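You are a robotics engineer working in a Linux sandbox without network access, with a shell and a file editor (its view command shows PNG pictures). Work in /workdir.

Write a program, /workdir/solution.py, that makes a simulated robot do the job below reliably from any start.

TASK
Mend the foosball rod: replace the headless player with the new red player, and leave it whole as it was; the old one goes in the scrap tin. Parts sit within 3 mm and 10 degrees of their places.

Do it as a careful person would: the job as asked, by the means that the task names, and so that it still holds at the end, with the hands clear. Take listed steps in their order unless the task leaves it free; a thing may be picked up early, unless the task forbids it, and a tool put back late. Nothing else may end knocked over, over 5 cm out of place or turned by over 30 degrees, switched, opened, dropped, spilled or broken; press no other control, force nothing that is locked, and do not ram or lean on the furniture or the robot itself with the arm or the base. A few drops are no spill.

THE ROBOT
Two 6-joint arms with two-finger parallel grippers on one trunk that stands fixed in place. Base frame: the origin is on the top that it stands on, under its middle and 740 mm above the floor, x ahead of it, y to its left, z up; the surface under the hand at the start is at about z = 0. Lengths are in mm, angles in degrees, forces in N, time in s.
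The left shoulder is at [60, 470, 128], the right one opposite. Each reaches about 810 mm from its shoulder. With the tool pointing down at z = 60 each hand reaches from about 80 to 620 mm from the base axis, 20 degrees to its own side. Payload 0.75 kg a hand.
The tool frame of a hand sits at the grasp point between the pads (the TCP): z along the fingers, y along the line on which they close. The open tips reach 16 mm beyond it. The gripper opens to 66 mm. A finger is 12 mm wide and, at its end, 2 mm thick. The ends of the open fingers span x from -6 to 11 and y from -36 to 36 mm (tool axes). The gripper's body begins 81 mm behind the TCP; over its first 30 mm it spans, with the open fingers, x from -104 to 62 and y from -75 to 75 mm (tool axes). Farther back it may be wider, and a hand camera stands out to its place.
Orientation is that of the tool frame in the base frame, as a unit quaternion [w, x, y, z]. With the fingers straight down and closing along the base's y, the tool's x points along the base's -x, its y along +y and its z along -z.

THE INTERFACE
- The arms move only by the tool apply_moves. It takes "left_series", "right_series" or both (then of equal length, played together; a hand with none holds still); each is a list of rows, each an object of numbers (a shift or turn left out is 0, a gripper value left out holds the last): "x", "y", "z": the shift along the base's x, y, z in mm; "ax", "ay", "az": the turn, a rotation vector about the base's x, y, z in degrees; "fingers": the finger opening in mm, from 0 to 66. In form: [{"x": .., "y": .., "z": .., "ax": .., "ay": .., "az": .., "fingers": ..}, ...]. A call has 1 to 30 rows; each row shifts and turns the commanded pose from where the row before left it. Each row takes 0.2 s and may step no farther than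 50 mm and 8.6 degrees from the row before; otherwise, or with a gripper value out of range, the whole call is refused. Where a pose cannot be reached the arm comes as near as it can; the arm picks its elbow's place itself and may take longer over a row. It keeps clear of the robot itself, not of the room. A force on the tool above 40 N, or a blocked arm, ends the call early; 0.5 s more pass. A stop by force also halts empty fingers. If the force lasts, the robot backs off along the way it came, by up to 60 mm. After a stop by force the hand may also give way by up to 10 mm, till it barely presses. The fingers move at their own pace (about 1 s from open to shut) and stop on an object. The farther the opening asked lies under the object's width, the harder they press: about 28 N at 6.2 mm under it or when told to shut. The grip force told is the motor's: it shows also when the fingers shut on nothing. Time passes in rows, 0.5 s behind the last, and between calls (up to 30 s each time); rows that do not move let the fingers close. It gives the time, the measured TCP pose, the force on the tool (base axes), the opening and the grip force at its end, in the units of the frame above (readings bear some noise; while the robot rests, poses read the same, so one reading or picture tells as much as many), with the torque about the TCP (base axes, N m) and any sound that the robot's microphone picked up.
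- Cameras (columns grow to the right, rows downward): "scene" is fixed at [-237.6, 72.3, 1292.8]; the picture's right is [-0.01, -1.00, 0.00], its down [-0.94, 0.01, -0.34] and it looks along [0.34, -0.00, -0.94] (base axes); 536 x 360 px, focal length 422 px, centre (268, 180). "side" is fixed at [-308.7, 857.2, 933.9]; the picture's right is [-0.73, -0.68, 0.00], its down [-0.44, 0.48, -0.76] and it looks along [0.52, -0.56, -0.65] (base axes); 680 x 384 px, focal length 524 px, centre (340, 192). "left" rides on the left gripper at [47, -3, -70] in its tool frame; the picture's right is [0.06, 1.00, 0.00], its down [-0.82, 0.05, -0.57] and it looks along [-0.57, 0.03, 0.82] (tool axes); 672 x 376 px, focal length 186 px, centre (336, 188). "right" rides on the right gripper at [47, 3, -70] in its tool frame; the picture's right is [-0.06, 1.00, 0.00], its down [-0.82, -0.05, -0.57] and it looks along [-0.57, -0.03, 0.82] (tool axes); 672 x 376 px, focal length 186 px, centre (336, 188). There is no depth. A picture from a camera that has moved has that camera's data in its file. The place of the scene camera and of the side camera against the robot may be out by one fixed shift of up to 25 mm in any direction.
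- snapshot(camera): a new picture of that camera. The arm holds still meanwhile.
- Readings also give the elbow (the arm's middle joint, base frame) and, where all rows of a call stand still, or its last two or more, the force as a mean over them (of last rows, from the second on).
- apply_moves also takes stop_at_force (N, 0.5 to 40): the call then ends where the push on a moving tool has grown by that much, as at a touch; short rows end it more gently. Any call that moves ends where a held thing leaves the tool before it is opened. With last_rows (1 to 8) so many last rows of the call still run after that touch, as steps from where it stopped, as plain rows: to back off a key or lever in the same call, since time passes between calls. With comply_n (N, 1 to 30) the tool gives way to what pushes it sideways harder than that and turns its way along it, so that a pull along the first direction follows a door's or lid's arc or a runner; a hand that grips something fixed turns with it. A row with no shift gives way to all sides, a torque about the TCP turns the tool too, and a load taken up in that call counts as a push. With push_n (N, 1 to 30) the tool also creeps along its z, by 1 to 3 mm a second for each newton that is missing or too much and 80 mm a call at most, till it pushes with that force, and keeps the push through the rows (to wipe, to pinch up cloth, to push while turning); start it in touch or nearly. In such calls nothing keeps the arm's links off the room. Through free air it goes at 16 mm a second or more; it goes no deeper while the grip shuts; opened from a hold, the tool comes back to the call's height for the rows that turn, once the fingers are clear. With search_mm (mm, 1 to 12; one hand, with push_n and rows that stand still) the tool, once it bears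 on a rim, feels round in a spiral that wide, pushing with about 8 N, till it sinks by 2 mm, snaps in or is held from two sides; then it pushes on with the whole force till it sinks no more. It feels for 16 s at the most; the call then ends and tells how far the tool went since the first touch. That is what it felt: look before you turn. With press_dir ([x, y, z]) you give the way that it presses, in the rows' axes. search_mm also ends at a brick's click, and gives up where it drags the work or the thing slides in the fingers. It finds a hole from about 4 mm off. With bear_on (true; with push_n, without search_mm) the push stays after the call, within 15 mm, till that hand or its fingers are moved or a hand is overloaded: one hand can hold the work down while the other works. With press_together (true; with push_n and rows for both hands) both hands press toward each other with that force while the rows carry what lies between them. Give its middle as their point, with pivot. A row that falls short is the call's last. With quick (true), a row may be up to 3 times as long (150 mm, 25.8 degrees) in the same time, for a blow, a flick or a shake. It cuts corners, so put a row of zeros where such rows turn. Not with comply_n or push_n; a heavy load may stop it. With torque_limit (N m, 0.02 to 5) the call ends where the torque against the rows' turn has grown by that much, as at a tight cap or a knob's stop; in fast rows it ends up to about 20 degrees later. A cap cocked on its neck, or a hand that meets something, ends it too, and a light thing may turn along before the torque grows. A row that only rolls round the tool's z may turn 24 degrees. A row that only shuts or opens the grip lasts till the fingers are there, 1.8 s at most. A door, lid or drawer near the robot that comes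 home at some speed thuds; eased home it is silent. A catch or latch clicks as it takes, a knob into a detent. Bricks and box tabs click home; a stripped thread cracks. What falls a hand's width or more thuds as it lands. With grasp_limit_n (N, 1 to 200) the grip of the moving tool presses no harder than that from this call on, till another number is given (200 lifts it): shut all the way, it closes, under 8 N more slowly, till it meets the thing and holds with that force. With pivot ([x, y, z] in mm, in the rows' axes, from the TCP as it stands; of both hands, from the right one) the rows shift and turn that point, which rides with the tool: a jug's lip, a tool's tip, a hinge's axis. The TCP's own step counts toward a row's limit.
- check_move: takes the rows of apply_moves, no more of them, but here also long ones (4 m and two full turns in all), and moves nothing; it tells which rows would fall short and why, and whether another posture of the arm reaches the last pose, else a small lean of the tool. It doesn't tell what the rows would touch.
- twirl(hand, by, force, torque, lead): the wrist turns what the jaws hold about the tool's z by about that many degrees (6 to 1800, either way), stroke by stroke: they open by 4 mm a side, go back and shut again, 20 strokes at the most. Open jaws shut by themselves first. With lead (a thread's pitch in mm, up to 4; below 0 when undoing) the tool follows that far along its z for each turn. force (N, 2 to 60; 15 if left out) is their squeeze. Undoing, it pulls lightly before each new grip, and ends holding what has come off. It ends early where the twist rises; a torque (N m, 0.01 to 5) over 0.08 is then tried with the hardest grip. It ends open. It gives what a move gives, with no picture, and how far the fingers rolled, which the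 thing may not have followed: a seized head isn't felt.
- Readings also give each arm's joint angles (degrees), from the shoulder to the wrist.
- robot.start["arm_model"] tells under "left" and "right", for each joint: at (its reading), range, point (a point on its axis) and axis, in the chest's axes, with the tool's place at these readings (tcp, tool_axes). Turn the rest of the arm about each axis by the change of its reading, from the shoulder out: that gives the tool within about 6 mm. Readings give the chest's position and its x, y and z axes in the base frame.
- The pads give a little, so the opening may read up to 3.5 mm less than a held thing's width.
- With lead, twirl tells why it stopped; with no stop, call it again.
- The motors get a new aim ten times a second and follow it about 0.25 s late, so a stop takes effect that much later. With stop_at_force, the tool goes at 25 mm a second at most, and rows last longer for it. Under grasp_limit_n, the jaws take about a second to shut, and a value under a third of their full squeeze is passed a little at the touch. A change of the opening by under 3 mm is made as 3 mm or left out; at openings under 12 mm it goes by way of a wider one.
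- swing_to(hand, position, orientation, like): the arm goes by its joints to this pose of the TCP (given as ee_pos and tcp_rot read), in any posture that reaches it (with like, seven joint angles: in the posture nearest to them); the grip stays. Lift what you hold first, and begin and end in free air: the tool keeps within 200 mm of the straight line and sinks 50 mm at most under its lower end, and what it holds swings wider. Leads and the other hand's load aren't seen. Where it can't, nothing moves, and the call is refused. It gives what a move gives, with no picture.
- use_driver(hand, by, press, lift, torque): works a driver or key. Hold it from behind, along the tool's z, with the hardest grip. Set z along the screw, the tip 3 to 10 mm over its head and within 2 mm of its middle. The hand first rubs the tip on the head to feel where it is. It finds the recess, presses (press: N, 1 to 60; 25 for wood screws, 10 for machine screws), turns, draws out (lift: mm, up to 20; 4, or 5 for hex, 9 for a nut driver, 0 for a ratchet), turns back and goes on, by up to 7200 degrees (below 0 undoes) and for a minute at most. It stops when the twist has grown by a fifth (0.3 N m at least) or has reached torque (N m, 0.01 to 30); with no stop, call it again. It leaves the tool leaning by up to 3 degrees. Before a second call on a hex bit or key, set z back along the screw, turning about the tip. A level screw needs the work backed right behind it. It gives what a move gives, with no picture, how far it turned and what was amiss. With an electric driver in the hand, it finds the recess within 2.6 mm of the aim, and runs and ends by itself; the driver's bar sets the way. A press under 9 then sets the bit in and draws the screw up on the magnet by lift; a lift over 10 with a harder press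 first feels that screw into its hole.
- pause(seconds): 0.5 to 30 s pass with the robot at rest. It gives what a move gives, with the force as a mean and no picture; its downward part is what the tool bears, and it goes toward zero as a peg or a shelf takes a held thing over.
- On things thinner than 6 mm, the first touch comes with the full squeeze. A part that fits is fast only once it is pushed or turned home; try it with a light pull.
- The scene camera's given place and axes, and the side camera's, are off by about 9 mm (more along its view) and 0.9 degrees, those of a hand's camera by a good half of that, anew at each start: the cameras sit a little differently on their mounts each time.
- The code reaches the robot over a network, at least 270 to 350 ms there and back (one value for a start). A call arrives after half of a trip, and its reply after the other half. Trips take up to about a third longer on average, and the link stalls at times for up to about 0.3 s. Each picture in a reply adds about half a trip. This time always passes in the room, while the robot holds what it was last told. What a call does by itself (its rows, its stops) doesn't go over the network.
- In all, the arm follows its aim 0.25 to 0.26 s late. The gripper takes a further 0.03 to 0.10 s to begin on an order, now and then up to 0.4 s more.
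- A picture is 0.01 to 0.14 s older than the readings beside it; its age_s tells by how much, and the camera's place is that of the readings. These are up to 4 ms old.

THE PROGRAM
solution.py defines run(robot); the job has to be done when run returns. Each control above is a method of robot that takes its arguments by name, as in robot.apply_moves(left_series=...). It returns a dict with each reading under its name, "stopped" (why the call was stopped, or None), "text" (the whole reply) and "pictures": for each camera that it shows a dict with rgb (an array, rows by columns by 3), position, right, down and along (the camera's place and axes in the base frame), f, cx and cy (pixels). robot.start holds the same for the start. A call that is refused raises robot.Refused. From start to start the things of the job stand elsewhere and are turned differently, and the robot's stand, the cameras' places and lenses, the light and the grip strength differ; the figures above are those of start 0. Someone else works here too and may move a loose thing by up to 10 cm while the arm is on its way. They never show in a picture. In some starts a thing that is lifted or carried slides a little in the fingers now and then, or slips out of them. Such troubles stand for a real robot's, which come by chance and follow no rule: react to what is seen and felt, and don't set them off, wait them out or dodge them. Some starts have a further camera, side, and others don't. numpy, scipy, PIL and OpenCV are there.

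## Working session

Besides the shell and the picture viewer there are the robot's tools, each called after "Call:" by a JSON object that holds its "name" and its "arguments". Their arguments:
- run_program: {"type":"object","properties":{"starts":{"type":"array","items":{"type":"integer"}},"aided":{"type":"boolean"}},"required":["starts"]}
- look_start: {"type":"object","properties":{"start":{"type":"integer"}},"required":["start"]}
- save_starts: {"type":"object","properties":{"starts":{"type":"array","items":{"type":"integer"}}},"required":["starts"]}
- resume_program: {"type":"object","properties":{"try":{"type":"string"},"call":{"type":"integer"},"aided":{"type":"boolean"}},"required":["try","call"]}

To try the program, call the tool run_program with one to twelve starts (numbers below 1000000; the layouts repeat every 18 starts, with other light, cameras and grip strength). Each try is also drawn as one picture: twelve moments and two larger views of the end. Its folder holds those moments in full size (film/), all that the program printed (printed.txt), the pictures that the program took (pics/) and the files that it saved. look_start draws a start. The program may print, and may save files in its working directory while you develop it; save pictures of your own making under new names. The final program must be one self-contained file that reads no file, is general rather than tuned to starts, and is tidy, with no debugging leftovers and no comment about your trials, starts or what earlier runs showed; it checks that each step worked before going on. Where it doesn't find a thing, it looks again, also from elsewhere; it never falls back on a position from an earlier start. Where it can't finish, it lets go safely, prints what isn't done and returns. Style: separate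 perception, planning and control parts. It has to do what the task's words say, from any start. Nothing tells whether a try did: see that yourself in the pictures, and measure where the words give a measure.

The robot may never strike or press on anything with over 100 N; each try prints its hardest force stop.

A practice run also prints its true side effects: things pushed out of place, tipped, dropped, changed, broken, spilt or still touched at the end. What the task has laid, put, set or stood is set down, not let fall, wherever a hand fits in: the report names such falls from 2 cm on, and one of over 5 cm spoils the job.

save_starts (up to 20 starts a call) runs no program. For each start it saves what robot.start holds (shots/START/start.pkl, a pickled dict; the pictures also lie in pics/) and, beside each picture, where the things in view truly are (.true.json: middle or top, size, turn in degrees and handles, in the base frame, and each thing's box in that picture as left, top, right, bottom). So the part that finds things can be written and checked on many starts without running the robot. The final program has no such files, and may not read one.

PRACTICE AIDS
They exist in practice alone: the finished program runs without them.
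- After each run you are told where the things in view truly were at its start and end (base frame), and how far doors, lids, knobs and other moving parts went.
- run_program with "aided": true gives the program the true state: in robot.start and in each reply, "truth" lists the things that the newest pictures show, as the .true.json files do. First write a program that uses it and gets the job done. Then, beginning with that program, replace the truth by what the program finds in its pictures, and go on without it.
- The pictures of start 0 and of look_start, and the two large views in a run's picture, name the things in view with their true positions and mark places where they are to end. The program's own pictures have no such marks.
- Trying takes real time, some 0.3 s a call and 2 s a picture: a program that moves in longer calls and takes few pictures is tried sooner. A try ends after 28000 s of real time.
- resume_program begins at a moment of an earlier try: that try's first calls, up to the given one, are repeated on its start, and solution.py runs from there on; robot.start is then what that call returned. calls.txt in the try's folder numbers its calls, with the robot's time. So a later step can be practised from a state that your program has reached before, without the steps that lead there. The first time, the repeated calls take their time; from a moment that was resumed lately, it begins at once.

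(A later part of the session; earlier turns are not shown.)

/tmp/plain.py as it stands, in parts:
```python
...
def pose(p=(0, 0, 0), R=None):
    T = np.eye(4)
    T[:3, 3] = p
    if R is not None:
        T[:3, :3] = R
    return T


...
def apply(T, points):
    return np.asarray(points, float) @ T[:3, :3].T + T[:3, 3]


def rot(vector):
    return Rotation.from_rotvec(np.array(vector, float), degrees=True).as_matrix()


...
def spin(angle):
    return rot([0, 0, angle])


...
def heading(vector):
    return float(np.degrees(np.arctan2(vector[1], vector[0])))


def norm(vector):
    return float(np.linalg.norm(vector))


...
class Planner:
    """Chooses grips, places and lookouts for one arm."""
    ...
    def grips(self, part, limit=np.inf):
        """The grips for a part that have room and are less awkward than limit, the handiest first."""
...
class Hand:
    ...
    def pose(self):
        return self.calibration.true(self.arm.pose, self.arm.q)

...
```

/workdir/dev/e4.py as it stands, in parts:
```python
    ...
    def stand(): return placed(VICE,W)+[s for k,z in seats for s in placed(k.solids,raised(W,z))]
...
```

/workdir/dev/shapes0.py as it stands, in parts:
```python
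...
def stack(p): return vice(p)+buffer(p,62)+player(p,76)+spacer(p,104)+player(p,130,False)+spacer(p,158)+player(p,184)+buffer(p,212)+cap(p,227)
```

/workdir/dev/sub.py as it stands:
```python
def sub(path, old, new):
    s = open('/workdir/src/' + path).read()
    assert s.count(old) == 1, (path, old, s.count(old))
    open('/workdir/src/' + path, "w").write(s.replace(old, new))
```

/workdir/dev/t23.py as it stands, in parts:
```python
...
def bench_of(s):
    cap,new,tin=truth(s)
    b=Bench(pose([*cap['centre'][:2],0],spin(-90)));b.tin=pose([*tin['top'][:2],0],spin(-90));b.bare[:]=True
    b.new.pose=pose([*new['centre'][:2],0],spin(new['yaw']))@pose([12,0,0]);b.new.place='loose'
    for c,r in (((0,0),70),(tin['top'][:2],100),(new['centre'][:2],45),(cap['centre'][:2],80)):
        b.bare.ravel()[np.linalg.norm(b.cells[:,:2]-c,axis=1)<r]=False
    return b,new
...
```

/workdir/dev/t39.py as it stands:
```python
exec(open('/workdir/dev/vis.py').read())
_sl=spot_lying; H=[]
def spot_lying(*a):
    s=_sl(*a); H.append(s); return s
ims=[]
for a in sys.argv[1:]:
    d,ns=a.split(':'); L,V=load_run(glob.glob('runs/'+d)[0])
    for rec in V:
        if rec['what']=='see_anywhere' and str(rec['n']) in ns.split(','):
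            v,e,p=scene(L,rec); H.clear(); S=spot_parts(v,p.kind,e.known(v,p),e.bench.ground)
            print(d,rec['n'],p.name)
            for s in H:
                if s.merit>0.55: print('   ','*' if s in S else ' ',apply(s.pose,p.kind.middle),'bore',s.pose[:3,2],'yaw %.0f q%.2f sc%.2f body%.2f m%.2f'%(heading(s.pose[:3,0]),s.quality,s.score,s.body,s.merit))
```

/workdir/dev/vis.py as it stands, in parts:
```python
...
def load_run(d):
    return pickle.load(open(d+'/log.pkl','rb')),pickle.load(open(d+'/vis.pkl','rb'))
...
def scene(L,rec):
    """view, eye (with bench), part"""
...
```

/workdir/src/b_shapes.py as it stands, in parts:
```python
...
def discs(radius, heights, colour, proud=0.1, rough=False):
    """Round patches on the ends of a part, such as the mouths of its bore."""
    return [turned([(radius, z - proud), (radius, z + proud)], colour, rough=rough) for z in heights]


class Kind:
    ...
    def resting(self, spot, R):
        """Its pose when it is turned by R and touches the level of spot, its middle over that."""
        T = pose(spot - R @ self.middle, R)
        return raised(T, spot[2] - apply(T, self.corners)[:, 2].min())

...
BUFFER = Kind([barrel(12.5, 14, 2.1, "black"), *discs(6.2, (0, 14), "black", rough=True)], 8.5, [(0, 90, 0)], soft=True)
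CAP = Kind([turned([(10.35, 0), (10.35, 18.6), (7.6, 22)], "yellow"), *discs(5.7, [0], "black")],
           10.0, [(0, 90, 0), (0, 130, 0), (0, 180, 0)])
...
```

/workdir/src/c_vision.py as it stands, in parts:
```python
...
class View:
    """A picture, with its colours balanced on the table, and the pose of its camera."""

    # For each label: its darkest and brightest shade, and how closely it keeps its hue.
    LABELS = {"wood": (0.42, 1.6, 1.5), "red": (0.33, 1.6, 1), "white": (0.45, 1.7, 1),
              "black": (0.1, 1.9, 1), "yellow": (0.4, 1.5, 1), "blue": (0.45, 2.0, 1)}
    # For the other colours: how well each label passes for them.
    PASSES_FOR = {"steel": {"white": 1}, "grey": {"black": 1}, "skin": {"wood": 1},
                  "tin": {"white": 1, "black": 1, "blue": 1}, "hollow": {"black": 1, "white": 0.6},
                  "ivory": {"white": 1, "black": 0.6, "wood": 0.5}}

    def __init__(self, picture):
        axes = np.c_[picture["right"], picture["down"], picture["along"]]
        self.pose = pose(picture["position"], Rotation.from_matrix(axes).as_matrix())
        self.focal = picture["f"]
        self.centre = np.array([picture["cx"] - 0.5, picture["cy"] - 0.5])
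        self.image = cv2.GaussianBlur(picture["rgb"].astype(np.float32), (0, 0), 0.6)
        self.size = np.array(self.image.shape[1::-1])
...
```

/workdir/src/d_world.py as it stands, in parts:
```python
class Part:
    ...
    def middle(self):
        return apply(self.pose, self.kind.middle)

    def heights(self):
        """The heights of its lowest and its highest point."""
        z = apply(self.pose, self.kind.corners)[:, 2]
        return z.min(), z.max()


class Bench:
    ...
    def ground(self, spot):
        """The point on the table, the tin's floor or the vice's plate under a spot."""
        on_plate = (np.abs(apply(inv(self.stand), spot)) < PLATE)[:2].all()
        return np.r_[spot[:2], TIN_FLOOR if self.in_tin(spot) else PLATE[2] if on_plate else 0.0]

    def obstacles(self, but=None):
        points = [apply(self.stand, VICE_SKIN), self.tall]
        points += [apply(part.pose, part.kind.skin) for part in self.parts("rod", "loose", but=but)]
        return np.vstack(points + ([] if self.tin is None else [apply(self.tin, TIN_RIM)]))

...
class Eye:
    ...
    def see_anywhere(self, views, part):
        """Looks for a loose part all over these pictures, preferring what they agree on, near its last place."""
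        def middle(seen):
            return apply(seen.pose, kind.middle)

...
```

```bash
cd /workdir; export OMP_NUM_THREADS=1 OPENBLAS_NUM_THREADS=1; python3 - <<'EOF'
exec(open('/workdir/dev/sub.py').read())
sub("b_shapes.py", '*discs(5.7, [0], "black")],', '*discs(5.7, [0], "hollow")],')
sub("c_vision.py", '''"hollow": {"black": 1, "white": 0.6},
                  "ivory"''', '''"hollow": {"black": 1, "white": 0.6, "yellow": 0.9},
                  "ivory"''')
EOF
python3 dev/t39.py 025_start1000:273,278,284 | grep -v -- "-29\|-28"
cat > dev/t41.py <<'EOF'
exec(open('/workdir/dev/vis.py').read())
L,V=load_run('runs/025_start1000')
recs={r['n']:r for r in V}
for ns in ((278,280),(284,280),(278,273)):
    vs=[scene(L,recs[n]) for n in ns]; v,e,p=vs[0]; p.lost_at=np.array([180,116,270.])
    print(ns,e.see_anywhere([x[0] for x in vs],p),p.middle(),p.pose[:3,2])
EOF
python3 dev/t41.py
cat > dev/t42.py <<'EOF'
"""share of landing poses without a grip"""
exec(open('/workdir/dev/t23.py').read().split("if __name__")[0])
rng=np.random.default_rng(int(sys.argv[1])); N=int(sys.argv[2]); bad=[]; n=0; t0=time.time()
only=sys.argv[3:] 
while n<N:
    s=int(rng.integers(18)); b,new=bench_of(s); k=int(rng.choice([3,4,5,6,7,5,3]))
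    for q in b.stack[k+1:]: q.place=None
    p=b.stack[k]; p.place='loose'; kind=p.kind
    spot=b.stand[:3,3]+np.r_[rng.normal(0,100,2),0]
    rest=kind.rests[rng.integers(len(kind.rests))]
    if not kind.round and rng.random()<.5: rest=rot([180,0,0])@rest
    p.pose=kind.resting(b.ground(spot),spin(rng.uniform(0,360))@rest)
    pts=apply(p.pose,kind.skin); g=np.array([b.ground(x)[2] for x in pts[::3]])
    obs=b.obstacles(but=p); obs=obs[obs[:,2]>p.heights()[0]+1]
    if (pts[::3,2]<g-1).any() or np.linalg.norm(pts[:,None]-obs,axis=2).min()<4 or np.linalg.norm(pts[:,:2],axis=1).min()<52 or np.linalg.norm(pts[:,:2]-[60,470],axis=1).min()<90 or spot[0]<-130: continue
    n+=1
    if only and str(n) not in only: continue
    gs=[Planner(kk,b).grips(p) for kk in kins[:1]]
    if not gs[0]: gs.append(Planner(kins[1],b).grips(p))
    if not any(gs):
        print(n,'L',s,p.name,'rel',(p.middle()-b.stand[:3,3]).round(),'abs',p.middle()[:2].round(),'yaw %.0f'%heading(p.pose[:3,0]),'bore',p.pose[:3,2].round(1),flush=True); bad.append(n)
print(len(bad),'of',N,'%.0fs'%(time.time()-t0),*bad)
EOF
timeout 550 python3 dev/t42.py 1 150
```

```text
025_start1000 273 end cap
    * [147.92  14.65  10.97] bore [-0.  0.  1.] yaw 0 q0.90 sc0.89 body0.95 m0.92
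      [146.83  12.14  10.04] bore [-0.39 -0.92 -0.  ] yaw 62 q0.86 sc0.94 body0.98 m0.91
      [146.02   6.71  12.44] bore [-0.57 -0.51 -0.64] yaw 42 q0.68 sc0.91 body0.94 m0.83
      [146.43  11.92  11.09] bore [ 0. -0. -1.] yaw 180 q0.80 sc0.87 body0.92 m0.85
025_start1000 278 end cap
    * [144.18   7.78  11.65] bore [0. 0. 1.] yaw 0 q0.96 sc0.90 body0.99 m0.94
      [144.52   7.12  10.15] bore [-0.08  1.   -0.  ] yaw -167 q0.76 sc0.91 body0.94 m0.86
      [144.62   7.24  12.6 ] bore [-0.07  0.76 -0.64] yaw -85 q0.73 sc0.84 body0.88 m0.81
      [144.03   8.65  11.49] bore [ 0.  0. -1.] yaw -180 q0.72 sc0.88 body0.96 m0.82
025_start1000 284 end cap
    * [144.25   8.33  11.82] bore [-0. -0.  1.] yaw -0 q0.96 sc0.87 body0.99 m0.92
      [144.49   9.24  10.09] bore [-0.12  0.99  0.  ] yaw 111 q0.83 sc0.94 body0.96 m0.91
      [144.07   8.99  12.36] bore [-0.14  0.75 -0.64] yaw -79 q0.79 sc0.93 body0.93 m0.88
      [144.12   9.05  11.66] bore [-0. -0. -1.] yaw 180 q0.73 sc0.86 body0.95 m0.82
(278, 280) True [144.3    7.82  11.63] [ 0. -0.  1.]
(284, 280) True [144.33   9.05  11.29] [-0.79  0.61  0.  ]
(278, 273) True [144.23   7.8   11.72] [ 0. -0.  1.]
8 L 16 headless player rel [ 27. -98.  14.] abs [217.  52.] yaw 77 bore [ 0. -0. -1.]
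10 L 0 upper buffer rel [-30. -81.  12.] abs [110.  19.] yaw 9 bore [1.  0.2 0. ]
18 L 0 upper spacer rel [ 59. -84.   9.] abs [199.  16.] yaw -152 bore [-0.9 -0.5  0. ]
22 L 11 end cap rel [  17. -167.   13.] abs [257.  33.] yaw 170 bore [ 0.8 -0.1 -0.6]
26 L 2 upper buffer rel [17. 55. 20.] abs [257. 155.] yaw -50 bore [ 0.6 -0.8  0. ]
30 L 8 upper spacer rel [ 40. -40.  16.] abs [280. 160.] yaw -56 bore [ 0.6 -0.8  0. ]
49 L 6 upper buffer rel [-74.  -5.  13.] abs [166. 195.] yaw -117 bore [-0.5 -0.9  0. ]
56 L 10 upper spacer rel [-56. -68.   9.] abs [84. 32.] yaw -52 bore [ 0.6 -0.8  0. ]
71 L 12 headless player rel [75. -9.  9.] abs [215.  91.] yaw 108 bore [1.  0.3 0. ]
85 L 4 upper buffer rel [-144. -178.   13.] abs [ 96. -28.] yaw -104 bore [-0.2 -1.   0. ]
86 L 0 upper spacer rel [-40. -57.  16.] abs [100.  43.] yaw 106 bore [-0.3  1.   0. ]
97 L 3 end cap rel [ -53. -108.   10.] abs [87. -8.] yaw 85 bore [0.1 1.  0. ]
107 L 16 end cap rel [ -4. -49.  20.] abs [186. 101.] yaw -178 bore [ 0.8  0.  -0.6]
115 L 14 upper buffer rel [-59. -35.  13.] abs [181. 165.] yaw 78 bore [0.2 1.  0. ]
117 L 4 upper spacer rel [-159.   -7.    9.] abs [ 81. 143.] yaw 164 bore [-1.   0.3  0. ]
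120 L 12 end cap rel [-49. -80.  10.] abs [91. 20.] yaw -49 bore [ 0.7 -0.8  0. ]
125 L 6 end cap rel [-40.  27.  18.] abs [200. 227.] yaw 109 bore [-0.3  0.9  0. ]
133 L 2 upper spacer rel [-61. -48.   9.] abs [179.  52.] yaw -90 bore [ 0. -1.  0.]
18 of 150 28s 8 10 18 22 26 30 49 56 71 85 86 97 107 115 117 120 125 133
```

```bash
cd /workdir; ls; ls dev src; wc -l src/*; cat dev/build.sh; cat dev/extra.py
```

```text
dev
pics
runs
shots
show_truth.py
solution.py
src
src_old
src_v1
src_v2
src_v3
src_v4
start0
dev:
base.py
build.sh
cal1.pkl
cal2.pkl
cal3.pkl
calib.py
dbg.py
e1.py
e2.py
e3.py
e4.py
e5.py
extra.py
fing.py
kin.py
load.py
mont.py
ov.py
pic.py
replay.py
shapes0.py
spies.py
sub.py
t1.py
t10.py
t11.py
t12.py
t13.py
t14.py
t15.py
t16.py
t17.py
t18.py
t19.py
t2.py
t20.py
t21.py
t22.py
t23.py
t24.py
t25.py
t26.py
t27.py
t28.py
t28b.py
t29.py
t3.py
t30.py
t31.py
t32.py
t33.py
t34.py
t35.py
t36.py
t37.py
t38.py
t39.py
t4.py
t40.py
t41.py
t42.py
t5.py
t6.py
t7.py
t8.py
t9.py
truth.py
vis.py
vis0.py
wrap.py

src:
a_geom.py
b_shapes.py
c_vision.py
d_world.py
e_plan.py
f_control.py
g_job.py
  186 src/a_geom.py
  186 src/b_shapes.py
  454 src/c_vision.py
  274 src/d_world.py
  333 src/e_plan.py
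  209 src/f_control.py
  390 src/g_job.py
 2032 total
#!/bin/bash
cd /workdir
cat src/[a-g]_*.py > /tmp/plain.py
if [ "$1" = plain ]; then cp /tmp/plain.py solution.py; else cat /tmp/plain.py dev/wrap.py > solution.py; fi
python3 -c "import ast;ast.parse(open('/workdir/solution.py').read())" && wc -l solution.py
_DR = {}
_job_init = Job.__init__
def _job_init2(s, robot):
    rng = np.random.default_rng(int(robot.start["pictures"]["left"]["rgb"].sum()) + 1)
    _DR.update(rng=rng, n=0, at=set(rng.choice(13, 3, replace=False).tolist()))
    _job_init(s, robot)
Job.__init__ = _job_init2
_travel = Hand.travel
def _travel2(s, goal, fingers=None):
    if s.bench.held():
        if _DR["n"] in _DR["at"]:
            _DR["now"] = s.bench.held().name
        _DR["n"] += 1
    try:
        return _travel(s, goal, fingers)
    finally:
        _DR.pop("now", None)
Hand.travel = _travel2
_send = Arm.send
def _send2(s, aims, fingers=None, rest=0, **options):
    if "now" in _DR and len(aims) > 3:
        name, k = _DR.pop("now"), int(_DR["rng"].integers(1, len(aims) - 2))
        _send(s, aims[:k])
        _send(s, aims[k:k + 2], fingers=s.gap + 10, rest=1)
        _send(s, [], fingers=0, rest=3)
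        print("DROP", name, s.pose[:3, 3].round())
        _trace("==== DROP", name, s.pose[:3, 3])
        s.friction = Friction()
        raise Setback("DROPPED")
    return _send(s, aims, fingers, rest, **options)
Arm.send = _send2
```

```bash
cd /workdir; cat src/a_geom.py src/b_shapes.py
```

```text
"""Mend the foosball rod: swap the headless player for the new one.

Lengths are in mm and angles in degrees; poses are 4 x 4 matrices.
"""
import itertools
from contextlib import suppress
from functools import partial

import cv2
import numpy as np
from scipy.linalg import block_diag
from scipy.sparse.csgraph import dijkstra
from scipy.spatial import ConvexHull
from scipy.spatial.transform import Rotation


class Setback(Exception):
    """A step has not worked, and may be tried again."""


class NoWay(Setback):
    """The arm cannot get to a pose, and has not moved."""


class Trouble(Exception):
    """The job cannot be finished."""


RANDOM = np.random.default_rng(0)


# ======================================================================
# Geometry
# ======================================================================

UP = np.array([0.0, 0.0, 1.0])


def pose(p=(0, 0, 0), R=None):
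    T = np.eye(4)
    T[:3, 3] = p
    if R is not None:
        T[:3, :3] = R
    return T


def inv(T):
    return pose(-T[:3, :3].T @ T[:3, 3], T[:3, :3].T)


def apply(T, points):
    return np.asarray(points, float) @ T[:3, :3].T + T[:3, 3]


def rot(vector):
    return Rotation.from_rotvec(np.array(vector, float), degrees=True).as_matrix()


def rotvec(R):
    return Rotation.from_matrix(R).as_rotvec(degrees=True)


def spin(angle):
    return rot([0, 0, angle])


def turn_between(a, b):
    """The shortest turn, as a rotation vector, from one direction to another."""
    axis = np.cross(a, b)
    angle = np.degrees(np.arctan2(norm(axis), np.dot(a, b)))
    return angle * (axis / norm(axis) if norm(axis) > 1e-9 else np.array([1.0, 0.0, 0.0]))


def wrap(angle):
    return (angle + 180.0) % 360.0 - 180.0


def heading(vector):
    return float(np.degrees(np.arctan2(vector[1], vector[0])))


def norm(vector):
    return float(np.linalg.norm(vector))


def shifted(T, shift):
    return pose(T[:3, 3] + shift, T[:3, :3])


def raised(T, height):
    return shifted(T, height * UP)


def backed(T, height):
    """The tool's pose after it has drawn back along its fingers, till it is so much higher."""
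    return shifted(T, T[:3, 2] * height / T[2, 2])


def at_height(T, z):
    return raised(T, z - T[2, 3])


def apart(a, b):
    """The distance between two points, seen from above."""
    return norm(a[:2] - b[:2])


def step_between(A, B):
    """The shift and the turn, in the outer axes, that take pose A to pose B."""
    return np.r_[B[:3, 3] - A[:3, 3], rotvec(B[:3, :3] @ A[:3, :3].T)]


def stepped(T, step):
    return pose(T[:3, 3] + step[:3], rot(step[3:]) @ T[:3, :3])


def motion_about(frame, step):
    """The motion that shifts and turns frame by a step in its own axes."""
    return frame @ pose(step[:3], rot(step[3:])) @ inv(frame)


def cross_matrix(v):
    return np.array([[0, -v[2], v[1]], [v[2], 0, -v[0]], [-v[1], v[0], 0]])


def tool_axes(yaw, lean=0.0, roll=0.0):
    """Fingers down, the camera looking towards yaw; the tips lean that way, and roll to its left."""
    return spin(yaw) @ rot([roll, -lean, 0]) @ np.diag([-1.0, 1.0, -1.0])


class Kinematics:
    """The six working joints of one arm, in the base frame."""

    JOINTS = [0, 1, 3, 4, 5, 6]

    def __init__(self, model, chest):
        self.zero = np.array(model["at"])[self.JOINTS]
        self.limits = np.array(model["range"])[self.JOINTS]
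        self.points = apply(chest, np.array(model["point"])[self.JOINTS])
        axes = np.array(model["axis"])[self.JOINTS] @ chest[:3, :3].T
        self.axes = axes / np.linalg.norm(axes, axis=1, keepdims=True)
        tool = Rotation.from_matrix(np.array(model["tool_axes"]).T).as_matrix()
        self.tool = chest @ pose(model["tcp"], tool)
        self.shoulder, elbow, wrist = self.points[[1, 2, 4]]
        self.wrist = apply(inv(self.tool), wrist)
        self.reach = 0.98 * (norm(elbow - self.shoulder) + norm(wrist - elbow))

    def chain(self, q):
        """The tool's pose, its Jacobian (per degree) and a point of each joint."""
        turns = Rotation.from_rotvec(self.axes * (q - self.zero)[:, None], degrees=True)
        T, axes, points = np.eye(4), [], []
        for axis, point, R in zip(self.axes, self.points, turns.as_matrix()):
            axes.append(T[:3, :3] @ axis)
            points.append(apply(T, point))
            T = T @ pose(point - R @ point, R)
        T = T @ self.tool
        axes, points = np.array(axes), np.array(points)
        return T, np.vstack([np.radians(np.cross(axes, T[:3, 3] - points)).T, axes.T]), points

    def forward(self, q):
        return self.chain(q)[0]

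    def inverse(self, T, seed):
        """The joint angles near seed that give pose T, or None."""
        q = np.array(seed, float)
        for _ in range(40):
            now, J, _ = self.chain(q)
            miss = step_between(now, T)
            if np.abs(miss).max() < 0.002:
                return q
            change = np.linalg.solve(J.T @ J + 1e-5 * np.eye(6), J.T @ miss)
            q += change * min(1.0, 20.0 / np.abs(change).max())
        return None

    def solve(self, T):
        """The joint angles for pose T with the elbow up, well within their ranges, or None."""
        out = apply(T, self.wrist) - self.shoulder
        if norm(out) > self.reach:
            return None
        roll = wrap(heading(T[:3, 1]) - 90 - heading(out))
        q = self.inverse(T, [heading(out) * self.axes[0, 2], 0, 80, 0, 90, roll * self.axes[5, 2]])
        return q if q is not None and self.margin(q) > 6 and q[4] > 8 else None

    def margin(self, q):
        """How far the nearest joint is from the end of its range."""
        return float(np.minimum(q - self.limits[:, 0], self.limits[:, 1] - q).min())


# ======================================================================
# Shapes
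# ======================================================================

COLOURS = {"wood": (175, 135, 85), "red": (165, 46, 36), "white": (205, 195, 175), "black": (42, 38, 35),
           "yellow": (195, 160, 32), "blue": (50, 85, 120), "steel": (190, 185, 180), "grey": (62, 60, 58),
           "skin": (200, 145, 100), "handle": (130, 90, 45), "mirror": (125, 120, 112), "tin": (140, 135, 125),
           "ivory": (205, 195, 175), "hollow": (75, 67, 55)}


class Solid:
    """A convex piece of one colour. A rough one only hides what lies behind it."""

    def __init__(self, points, colour, rough=False, planes=None):
        self.points, self.colour, self.rough = np.asarray(points, float), colour, rough
        if planes is None:
            planes = np.unique(ConvexHull(self.points).equations.round(5), axis=0)
        self.planes = planes
        self.middle = self.points.mean(axis=0)
        self.radius = np.linalg.norm(self.points - self.middle, axis=1).max()

    def moved(self, T):
        normals = self.planes[:, :3] @ T[:3, :3].T
        planes = np.c_[normals, self.planes[:, 3] - normals @ T[:3, 3]]
        return Solid(apply(T, self.points), self.colour, self.rough, planes)

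    def skin(self, spacing):
        """Points on and just under the surface."""
        low, high = self.points.min(axis=0), self.points.max(axis=0)
        grid = lattice(*(np.linspace(a, b, int((b - a) / spacing) + 2) for a, b in zip(low, high)))
        outside = (grid @ self.planes[:, :3].T + self.planes[:, 3]).max(axis=1)
        return grid[(outside < 1.5) & (outside > -spacing / 2)]


def lattice(*axes):
    return np.stack(np.meshgrid(*axes, indexing="ij"), axis=-1).reshape(-1, len(axes)).astype(float)


def placed(solids, T):
    return [solid.moved(T) for solid in solids]


def skin(solids, spacing=8.0):
    return np.vstack([solid.skin(spacing) for solid in solids])


def block(low, high, colour, rounding=0.0, rough=False):
    low, high = np.array(low, float), np.array(high, float)
    signs = lattice((-1, 1), (-1, 1), (-1, 1))
    ways = (signs[1:] + 1) / 2
    ways /= np.linalg.norm(ways, axis=1, keepdims=True)
    corner = (high - low) / 2 - rounding + rounding * ways
    return Solid(np.unique(((low + high) / 2 + signs[:, None] * corner).reshape(-1, 3), axis=0), colour, rough)


def turned(profile, colour, at=(0, 0, 0), sides=24, rough=False):
    """A solid of revolution about z, from (radius, z) pairs."""
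    a = np.arange(sides) * 2 * np.pi / sides
    rings = [np.c_[r * np.cos(a), r * np.sin(a), np.full(sides, z)] for r, z in profile]
    return Solid(np.vstack(rings) + at, colour, rough)


def dome(middle, radius, start, colour):
    """The part of a ball that lies beyond latitude start, its pole towards x."""
    angles = np.radians(np.linspace(start, 90, 7))
    ball = turned(zip(radius * np.cos(angles), radius * np.sin(angles)), colour, sides=16)
    return ball.moved(pose(middle, rot([0, 90, 0])))


TIP = 16.0  # how far the fingers reach beyond the tool's point
PINCH = 12.0  # where along them they bear on a part
WEDGE = np.array([(4.95, 0, TIP), (4.95, 1.5, TIP), (-4.95, 0, TIP), (-4.95, 1.5, TIP), (13.2, 19.6, -25),
                  (-26.8, 6.06, -45), (14, 6.06, -45), (-8, 19.6, -25), (0, 30, -45)])
KNUCKLE = np.array([(11, 14, -10), (14, 50, -22), (22, 50, -40), (22, 6, -35), (-26, 5.5, -42), (-17, 50, -30),
                    (-10, 14, -10), (-35, 7, -70), (-25, 60, -70), (25, 60, -60), (25, 7, -60)])
FINGERS = {side: [Solid(WEDGE * [1, side, 1], "black"), Solid(KNUCKLE * [1, side, 1], "black", rough=True)]
           for side in (-1, 1)}


def fingers_at(gap):
    return [solid.moved(pose([0, side * gap / 2, 0])) for side in (-1, 1) for solid in FINGERS[side]]


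HEAD = np.array([22.8, 0, 14])


def figure(head):
    """A player: its bore is the z axis, its underside z = 0, its head towards x."""
    solids = [block((-14, -9.3, 0), (10.8, 9.3, 28), "red", 1),
              block((-28, -7.4, 4), (-12, 7.4, 24), "white", 2.5),
              block((-49, -4.85, 8.55), (-26, 4.85, 19.45), "red", 2),
              block((-57, -6.75, 0.2), (-47.3, 6.75, 27.8), "black", 1.5)]
    if head:
        solids += [dome(HEAD, 9.1, -90, "skin"), dome(HEAD, 9.4, 19.7, "black")]
    return solids


def barrel(radius, height, chamfer, colour):
    profile = [(radius - chamfer, 0), (radius, chamfer), (radius, height - chamfer), (radius - chamfer, height)]
    return turned(profile, colour)


def discs(radius, heights, colour, proud=0.1, rough=False):
    """Round patches on the ends of a part, such as the mouths of its bore."""
    return [turned([(radius, z - proud), (radius, z + proud)], colour, rough=rough) for z in heights]


class Kind:
    """One sort of part. The first solid is its body, with the bore along z.

    pinch is the height on it at which it is gripped, and topples are the
    turns that take it from upright to the other ways in which it can lie.
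    """

    def __init__(self, solids, pinch, topples, soft=False):
        self.solids, self.pinch, self.soft, self.colour = solids, pinch, soft, solids[0].colour
        length, self.width, self.height = np.ptp(solids[0].points, axis=0)
        self.round, self.reversible = length < self.width + 1, len(topples) == 1
        self.skin = skin(solids)
        self.corners = np.vstack([solid.points for solid in solids])
        self.box = np.array([self.corners.min(axis=0), self.corners.max(axis=0)])
        self.middle = np.array([0, 0, self.height / 2])
        self.rests = [rot(turn) for turn in [(0, 0, 0), *topples]]

    def pinched(self, gap, across):
        """Its solids between fingers that have closed to this gap, along its direction across."""
        if not self.soft:
            return self.solids
        squash = np.eye(3) - max(0.0, 1 - (gap + 0.6) / self.width) * np.outer(across, across)
        return [Solid(solid.points @ squash, solid.colour, solid.rough) for solid in self.solids]

    def resting(self, spot, R):
        """Its pose when it is turned by R and touches the level of spot, its middle over that."""
        T = pose(spot - R @ self.middle, R)
        return raised(T, spot[2] - apply(T, self.corners)[:, 2].min())

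    def ups(self, R, near):
        """With its axes at R, the directions that point up in the ways that it can rest; upright comes first."""
        bore = R[:, 2]
        side = near - (near @ bore) * bore
        return [bore, *([side / max(norm(side), 1e-9)] if self.round else [R[:, 1], -R[:, 1]]), -bore]

    def settled(self, spot, R):
        """The pose in which it comes to rest on spot when it is let go with its axes at R."""
        up = max(self.ups(R, UP), key=lambda direction: direction[2])
        return self.resting(spot, rot(turn_between(up, UP)) @ R)


PLAYER = Kind(figure(True), 17.0, [(90, 0, 0)])
HEADLESS = Kind(figure(False), 16.0, [(90, 0, 0)])
SPACER = Kind([barrel(9, 26, 0.6, "ivory"), *discs(8.3, (0, 26), "white", 0.05), *discs(6.0, (0, 26), "hollow")],
              12.0, [(0, 90, 0)])
BUFFER = Kind([barrel(12.5, 14, 2.1, "black"), *discs(6.2, (0, 14), "black", rough=True)], 8.5, [(0, 90, 0)], soft=True)
CAP = Kind([turned([(10.35, 0), (10.35, 18.6), (7.6, 22)], "yellow"), *discs(5.7, [0], "hollow")],
           10.0, [(0, 90, 0), (0, 130, 0), (0, 180, 0)])

# The rod's axis is z, the table is z = 0 and the players' heads point towards x.
ROD_TOP = 240.5
PLATE = np.array([59.6, 44.5, 7.35])
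VICE = [block(PLATE * [-1, -1, 0], PLATE, "grey"),
        *(turned([(6.1, 0), (3.7, 2)], "steel", (x, y, 7.35), 12) for x in (-47.2, 47.2) for y in (-32, 32)),
        *(block((x - 9.3, -21.7, 7.35), (x + 9.3, 21.7, 39.6), "blue", 2) for x in (-20.3, 20.3)),
        turned([(14, 7), (14, 55), (10, 62)], "handle", rough=True),
        block((-4, -4, 62), (4, 4, ROD_TOP), "mirror", rough=True)]
STACK = [("lower buffer", BUFFER, 62.0), ("lowest player", PLAYER, 76.0), ("lower spacer", SPACER, 104.0),
         ("headless player", HEADLESS, 130.0), ("upper spacer", SPACER, 158.0), ("top player", PLAYER, 184.0),
         ("upper buffer", BUFFER, 212.0), ("end cap", CAP, 227.0)]
VICE_SKIN = skin(VICE)
WHOLE_ROD = VICE + [solid for _, kind, seat in STACK for solid in placed(kind.solids, pose(seat * UP))]

TIN = np.array([75.0, 55.0, 28.0])  # its upper corner
TIN_FLOOR = 4.0
TIN_CORNER = TIN[:2] - 6 + [(6, 0), (4.2, 4.2), (0, 6)]
TIN_OUTLINE = (lattice((-1, 1), (-1, 1))[:, None] * TIN_CORNER).reshape(-1, 2)
TIN_OUTSIDE = [Solid([(x, y, z) for x, y in TIN_OUTLINE for z in (TIN[2] - 0.2, TIN[2])], "tin"),
               Solid([(x, y, z) for x, y in TIN_OUTLINE for z in (0, TIN[2] - 0.3)], "mirror", rough=True)]
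TIN_SHEETS = [block(low, high, "tin", rough=True).moved(pose(R=spin(yaw))) for yaw in (0, 180) for low, high in (
    ((72, -55, 0), TIN), ((-75, 52, 0), TIN), ((0, -55, 0), (75, 55, TIN_FLOOR - 1)))]
TIN_RIM = lattice(np.linspace(-75, 75, 19), np.linspace(-55, 55, 15), (12, 28))
TIN_RIM = TIN_RIM[(np.abs(TIN_RIM[:, :2]) == TIN[:2]).any(axis=1)]

# The robot's mast and the bases of its arms, with a margin.
TRUNK = [turned([(radius, 0), (radius, height)], "tin", (x, y, 0), 12, rough=True) for x, y, radius, height in (
    (0, 0, 62, 100), (0, 0, 35, 400), (60, 470, 105, 22), (60, 470, 62, 150), (60, -470, 105, 22), (60, -470, 62, 150))]
```

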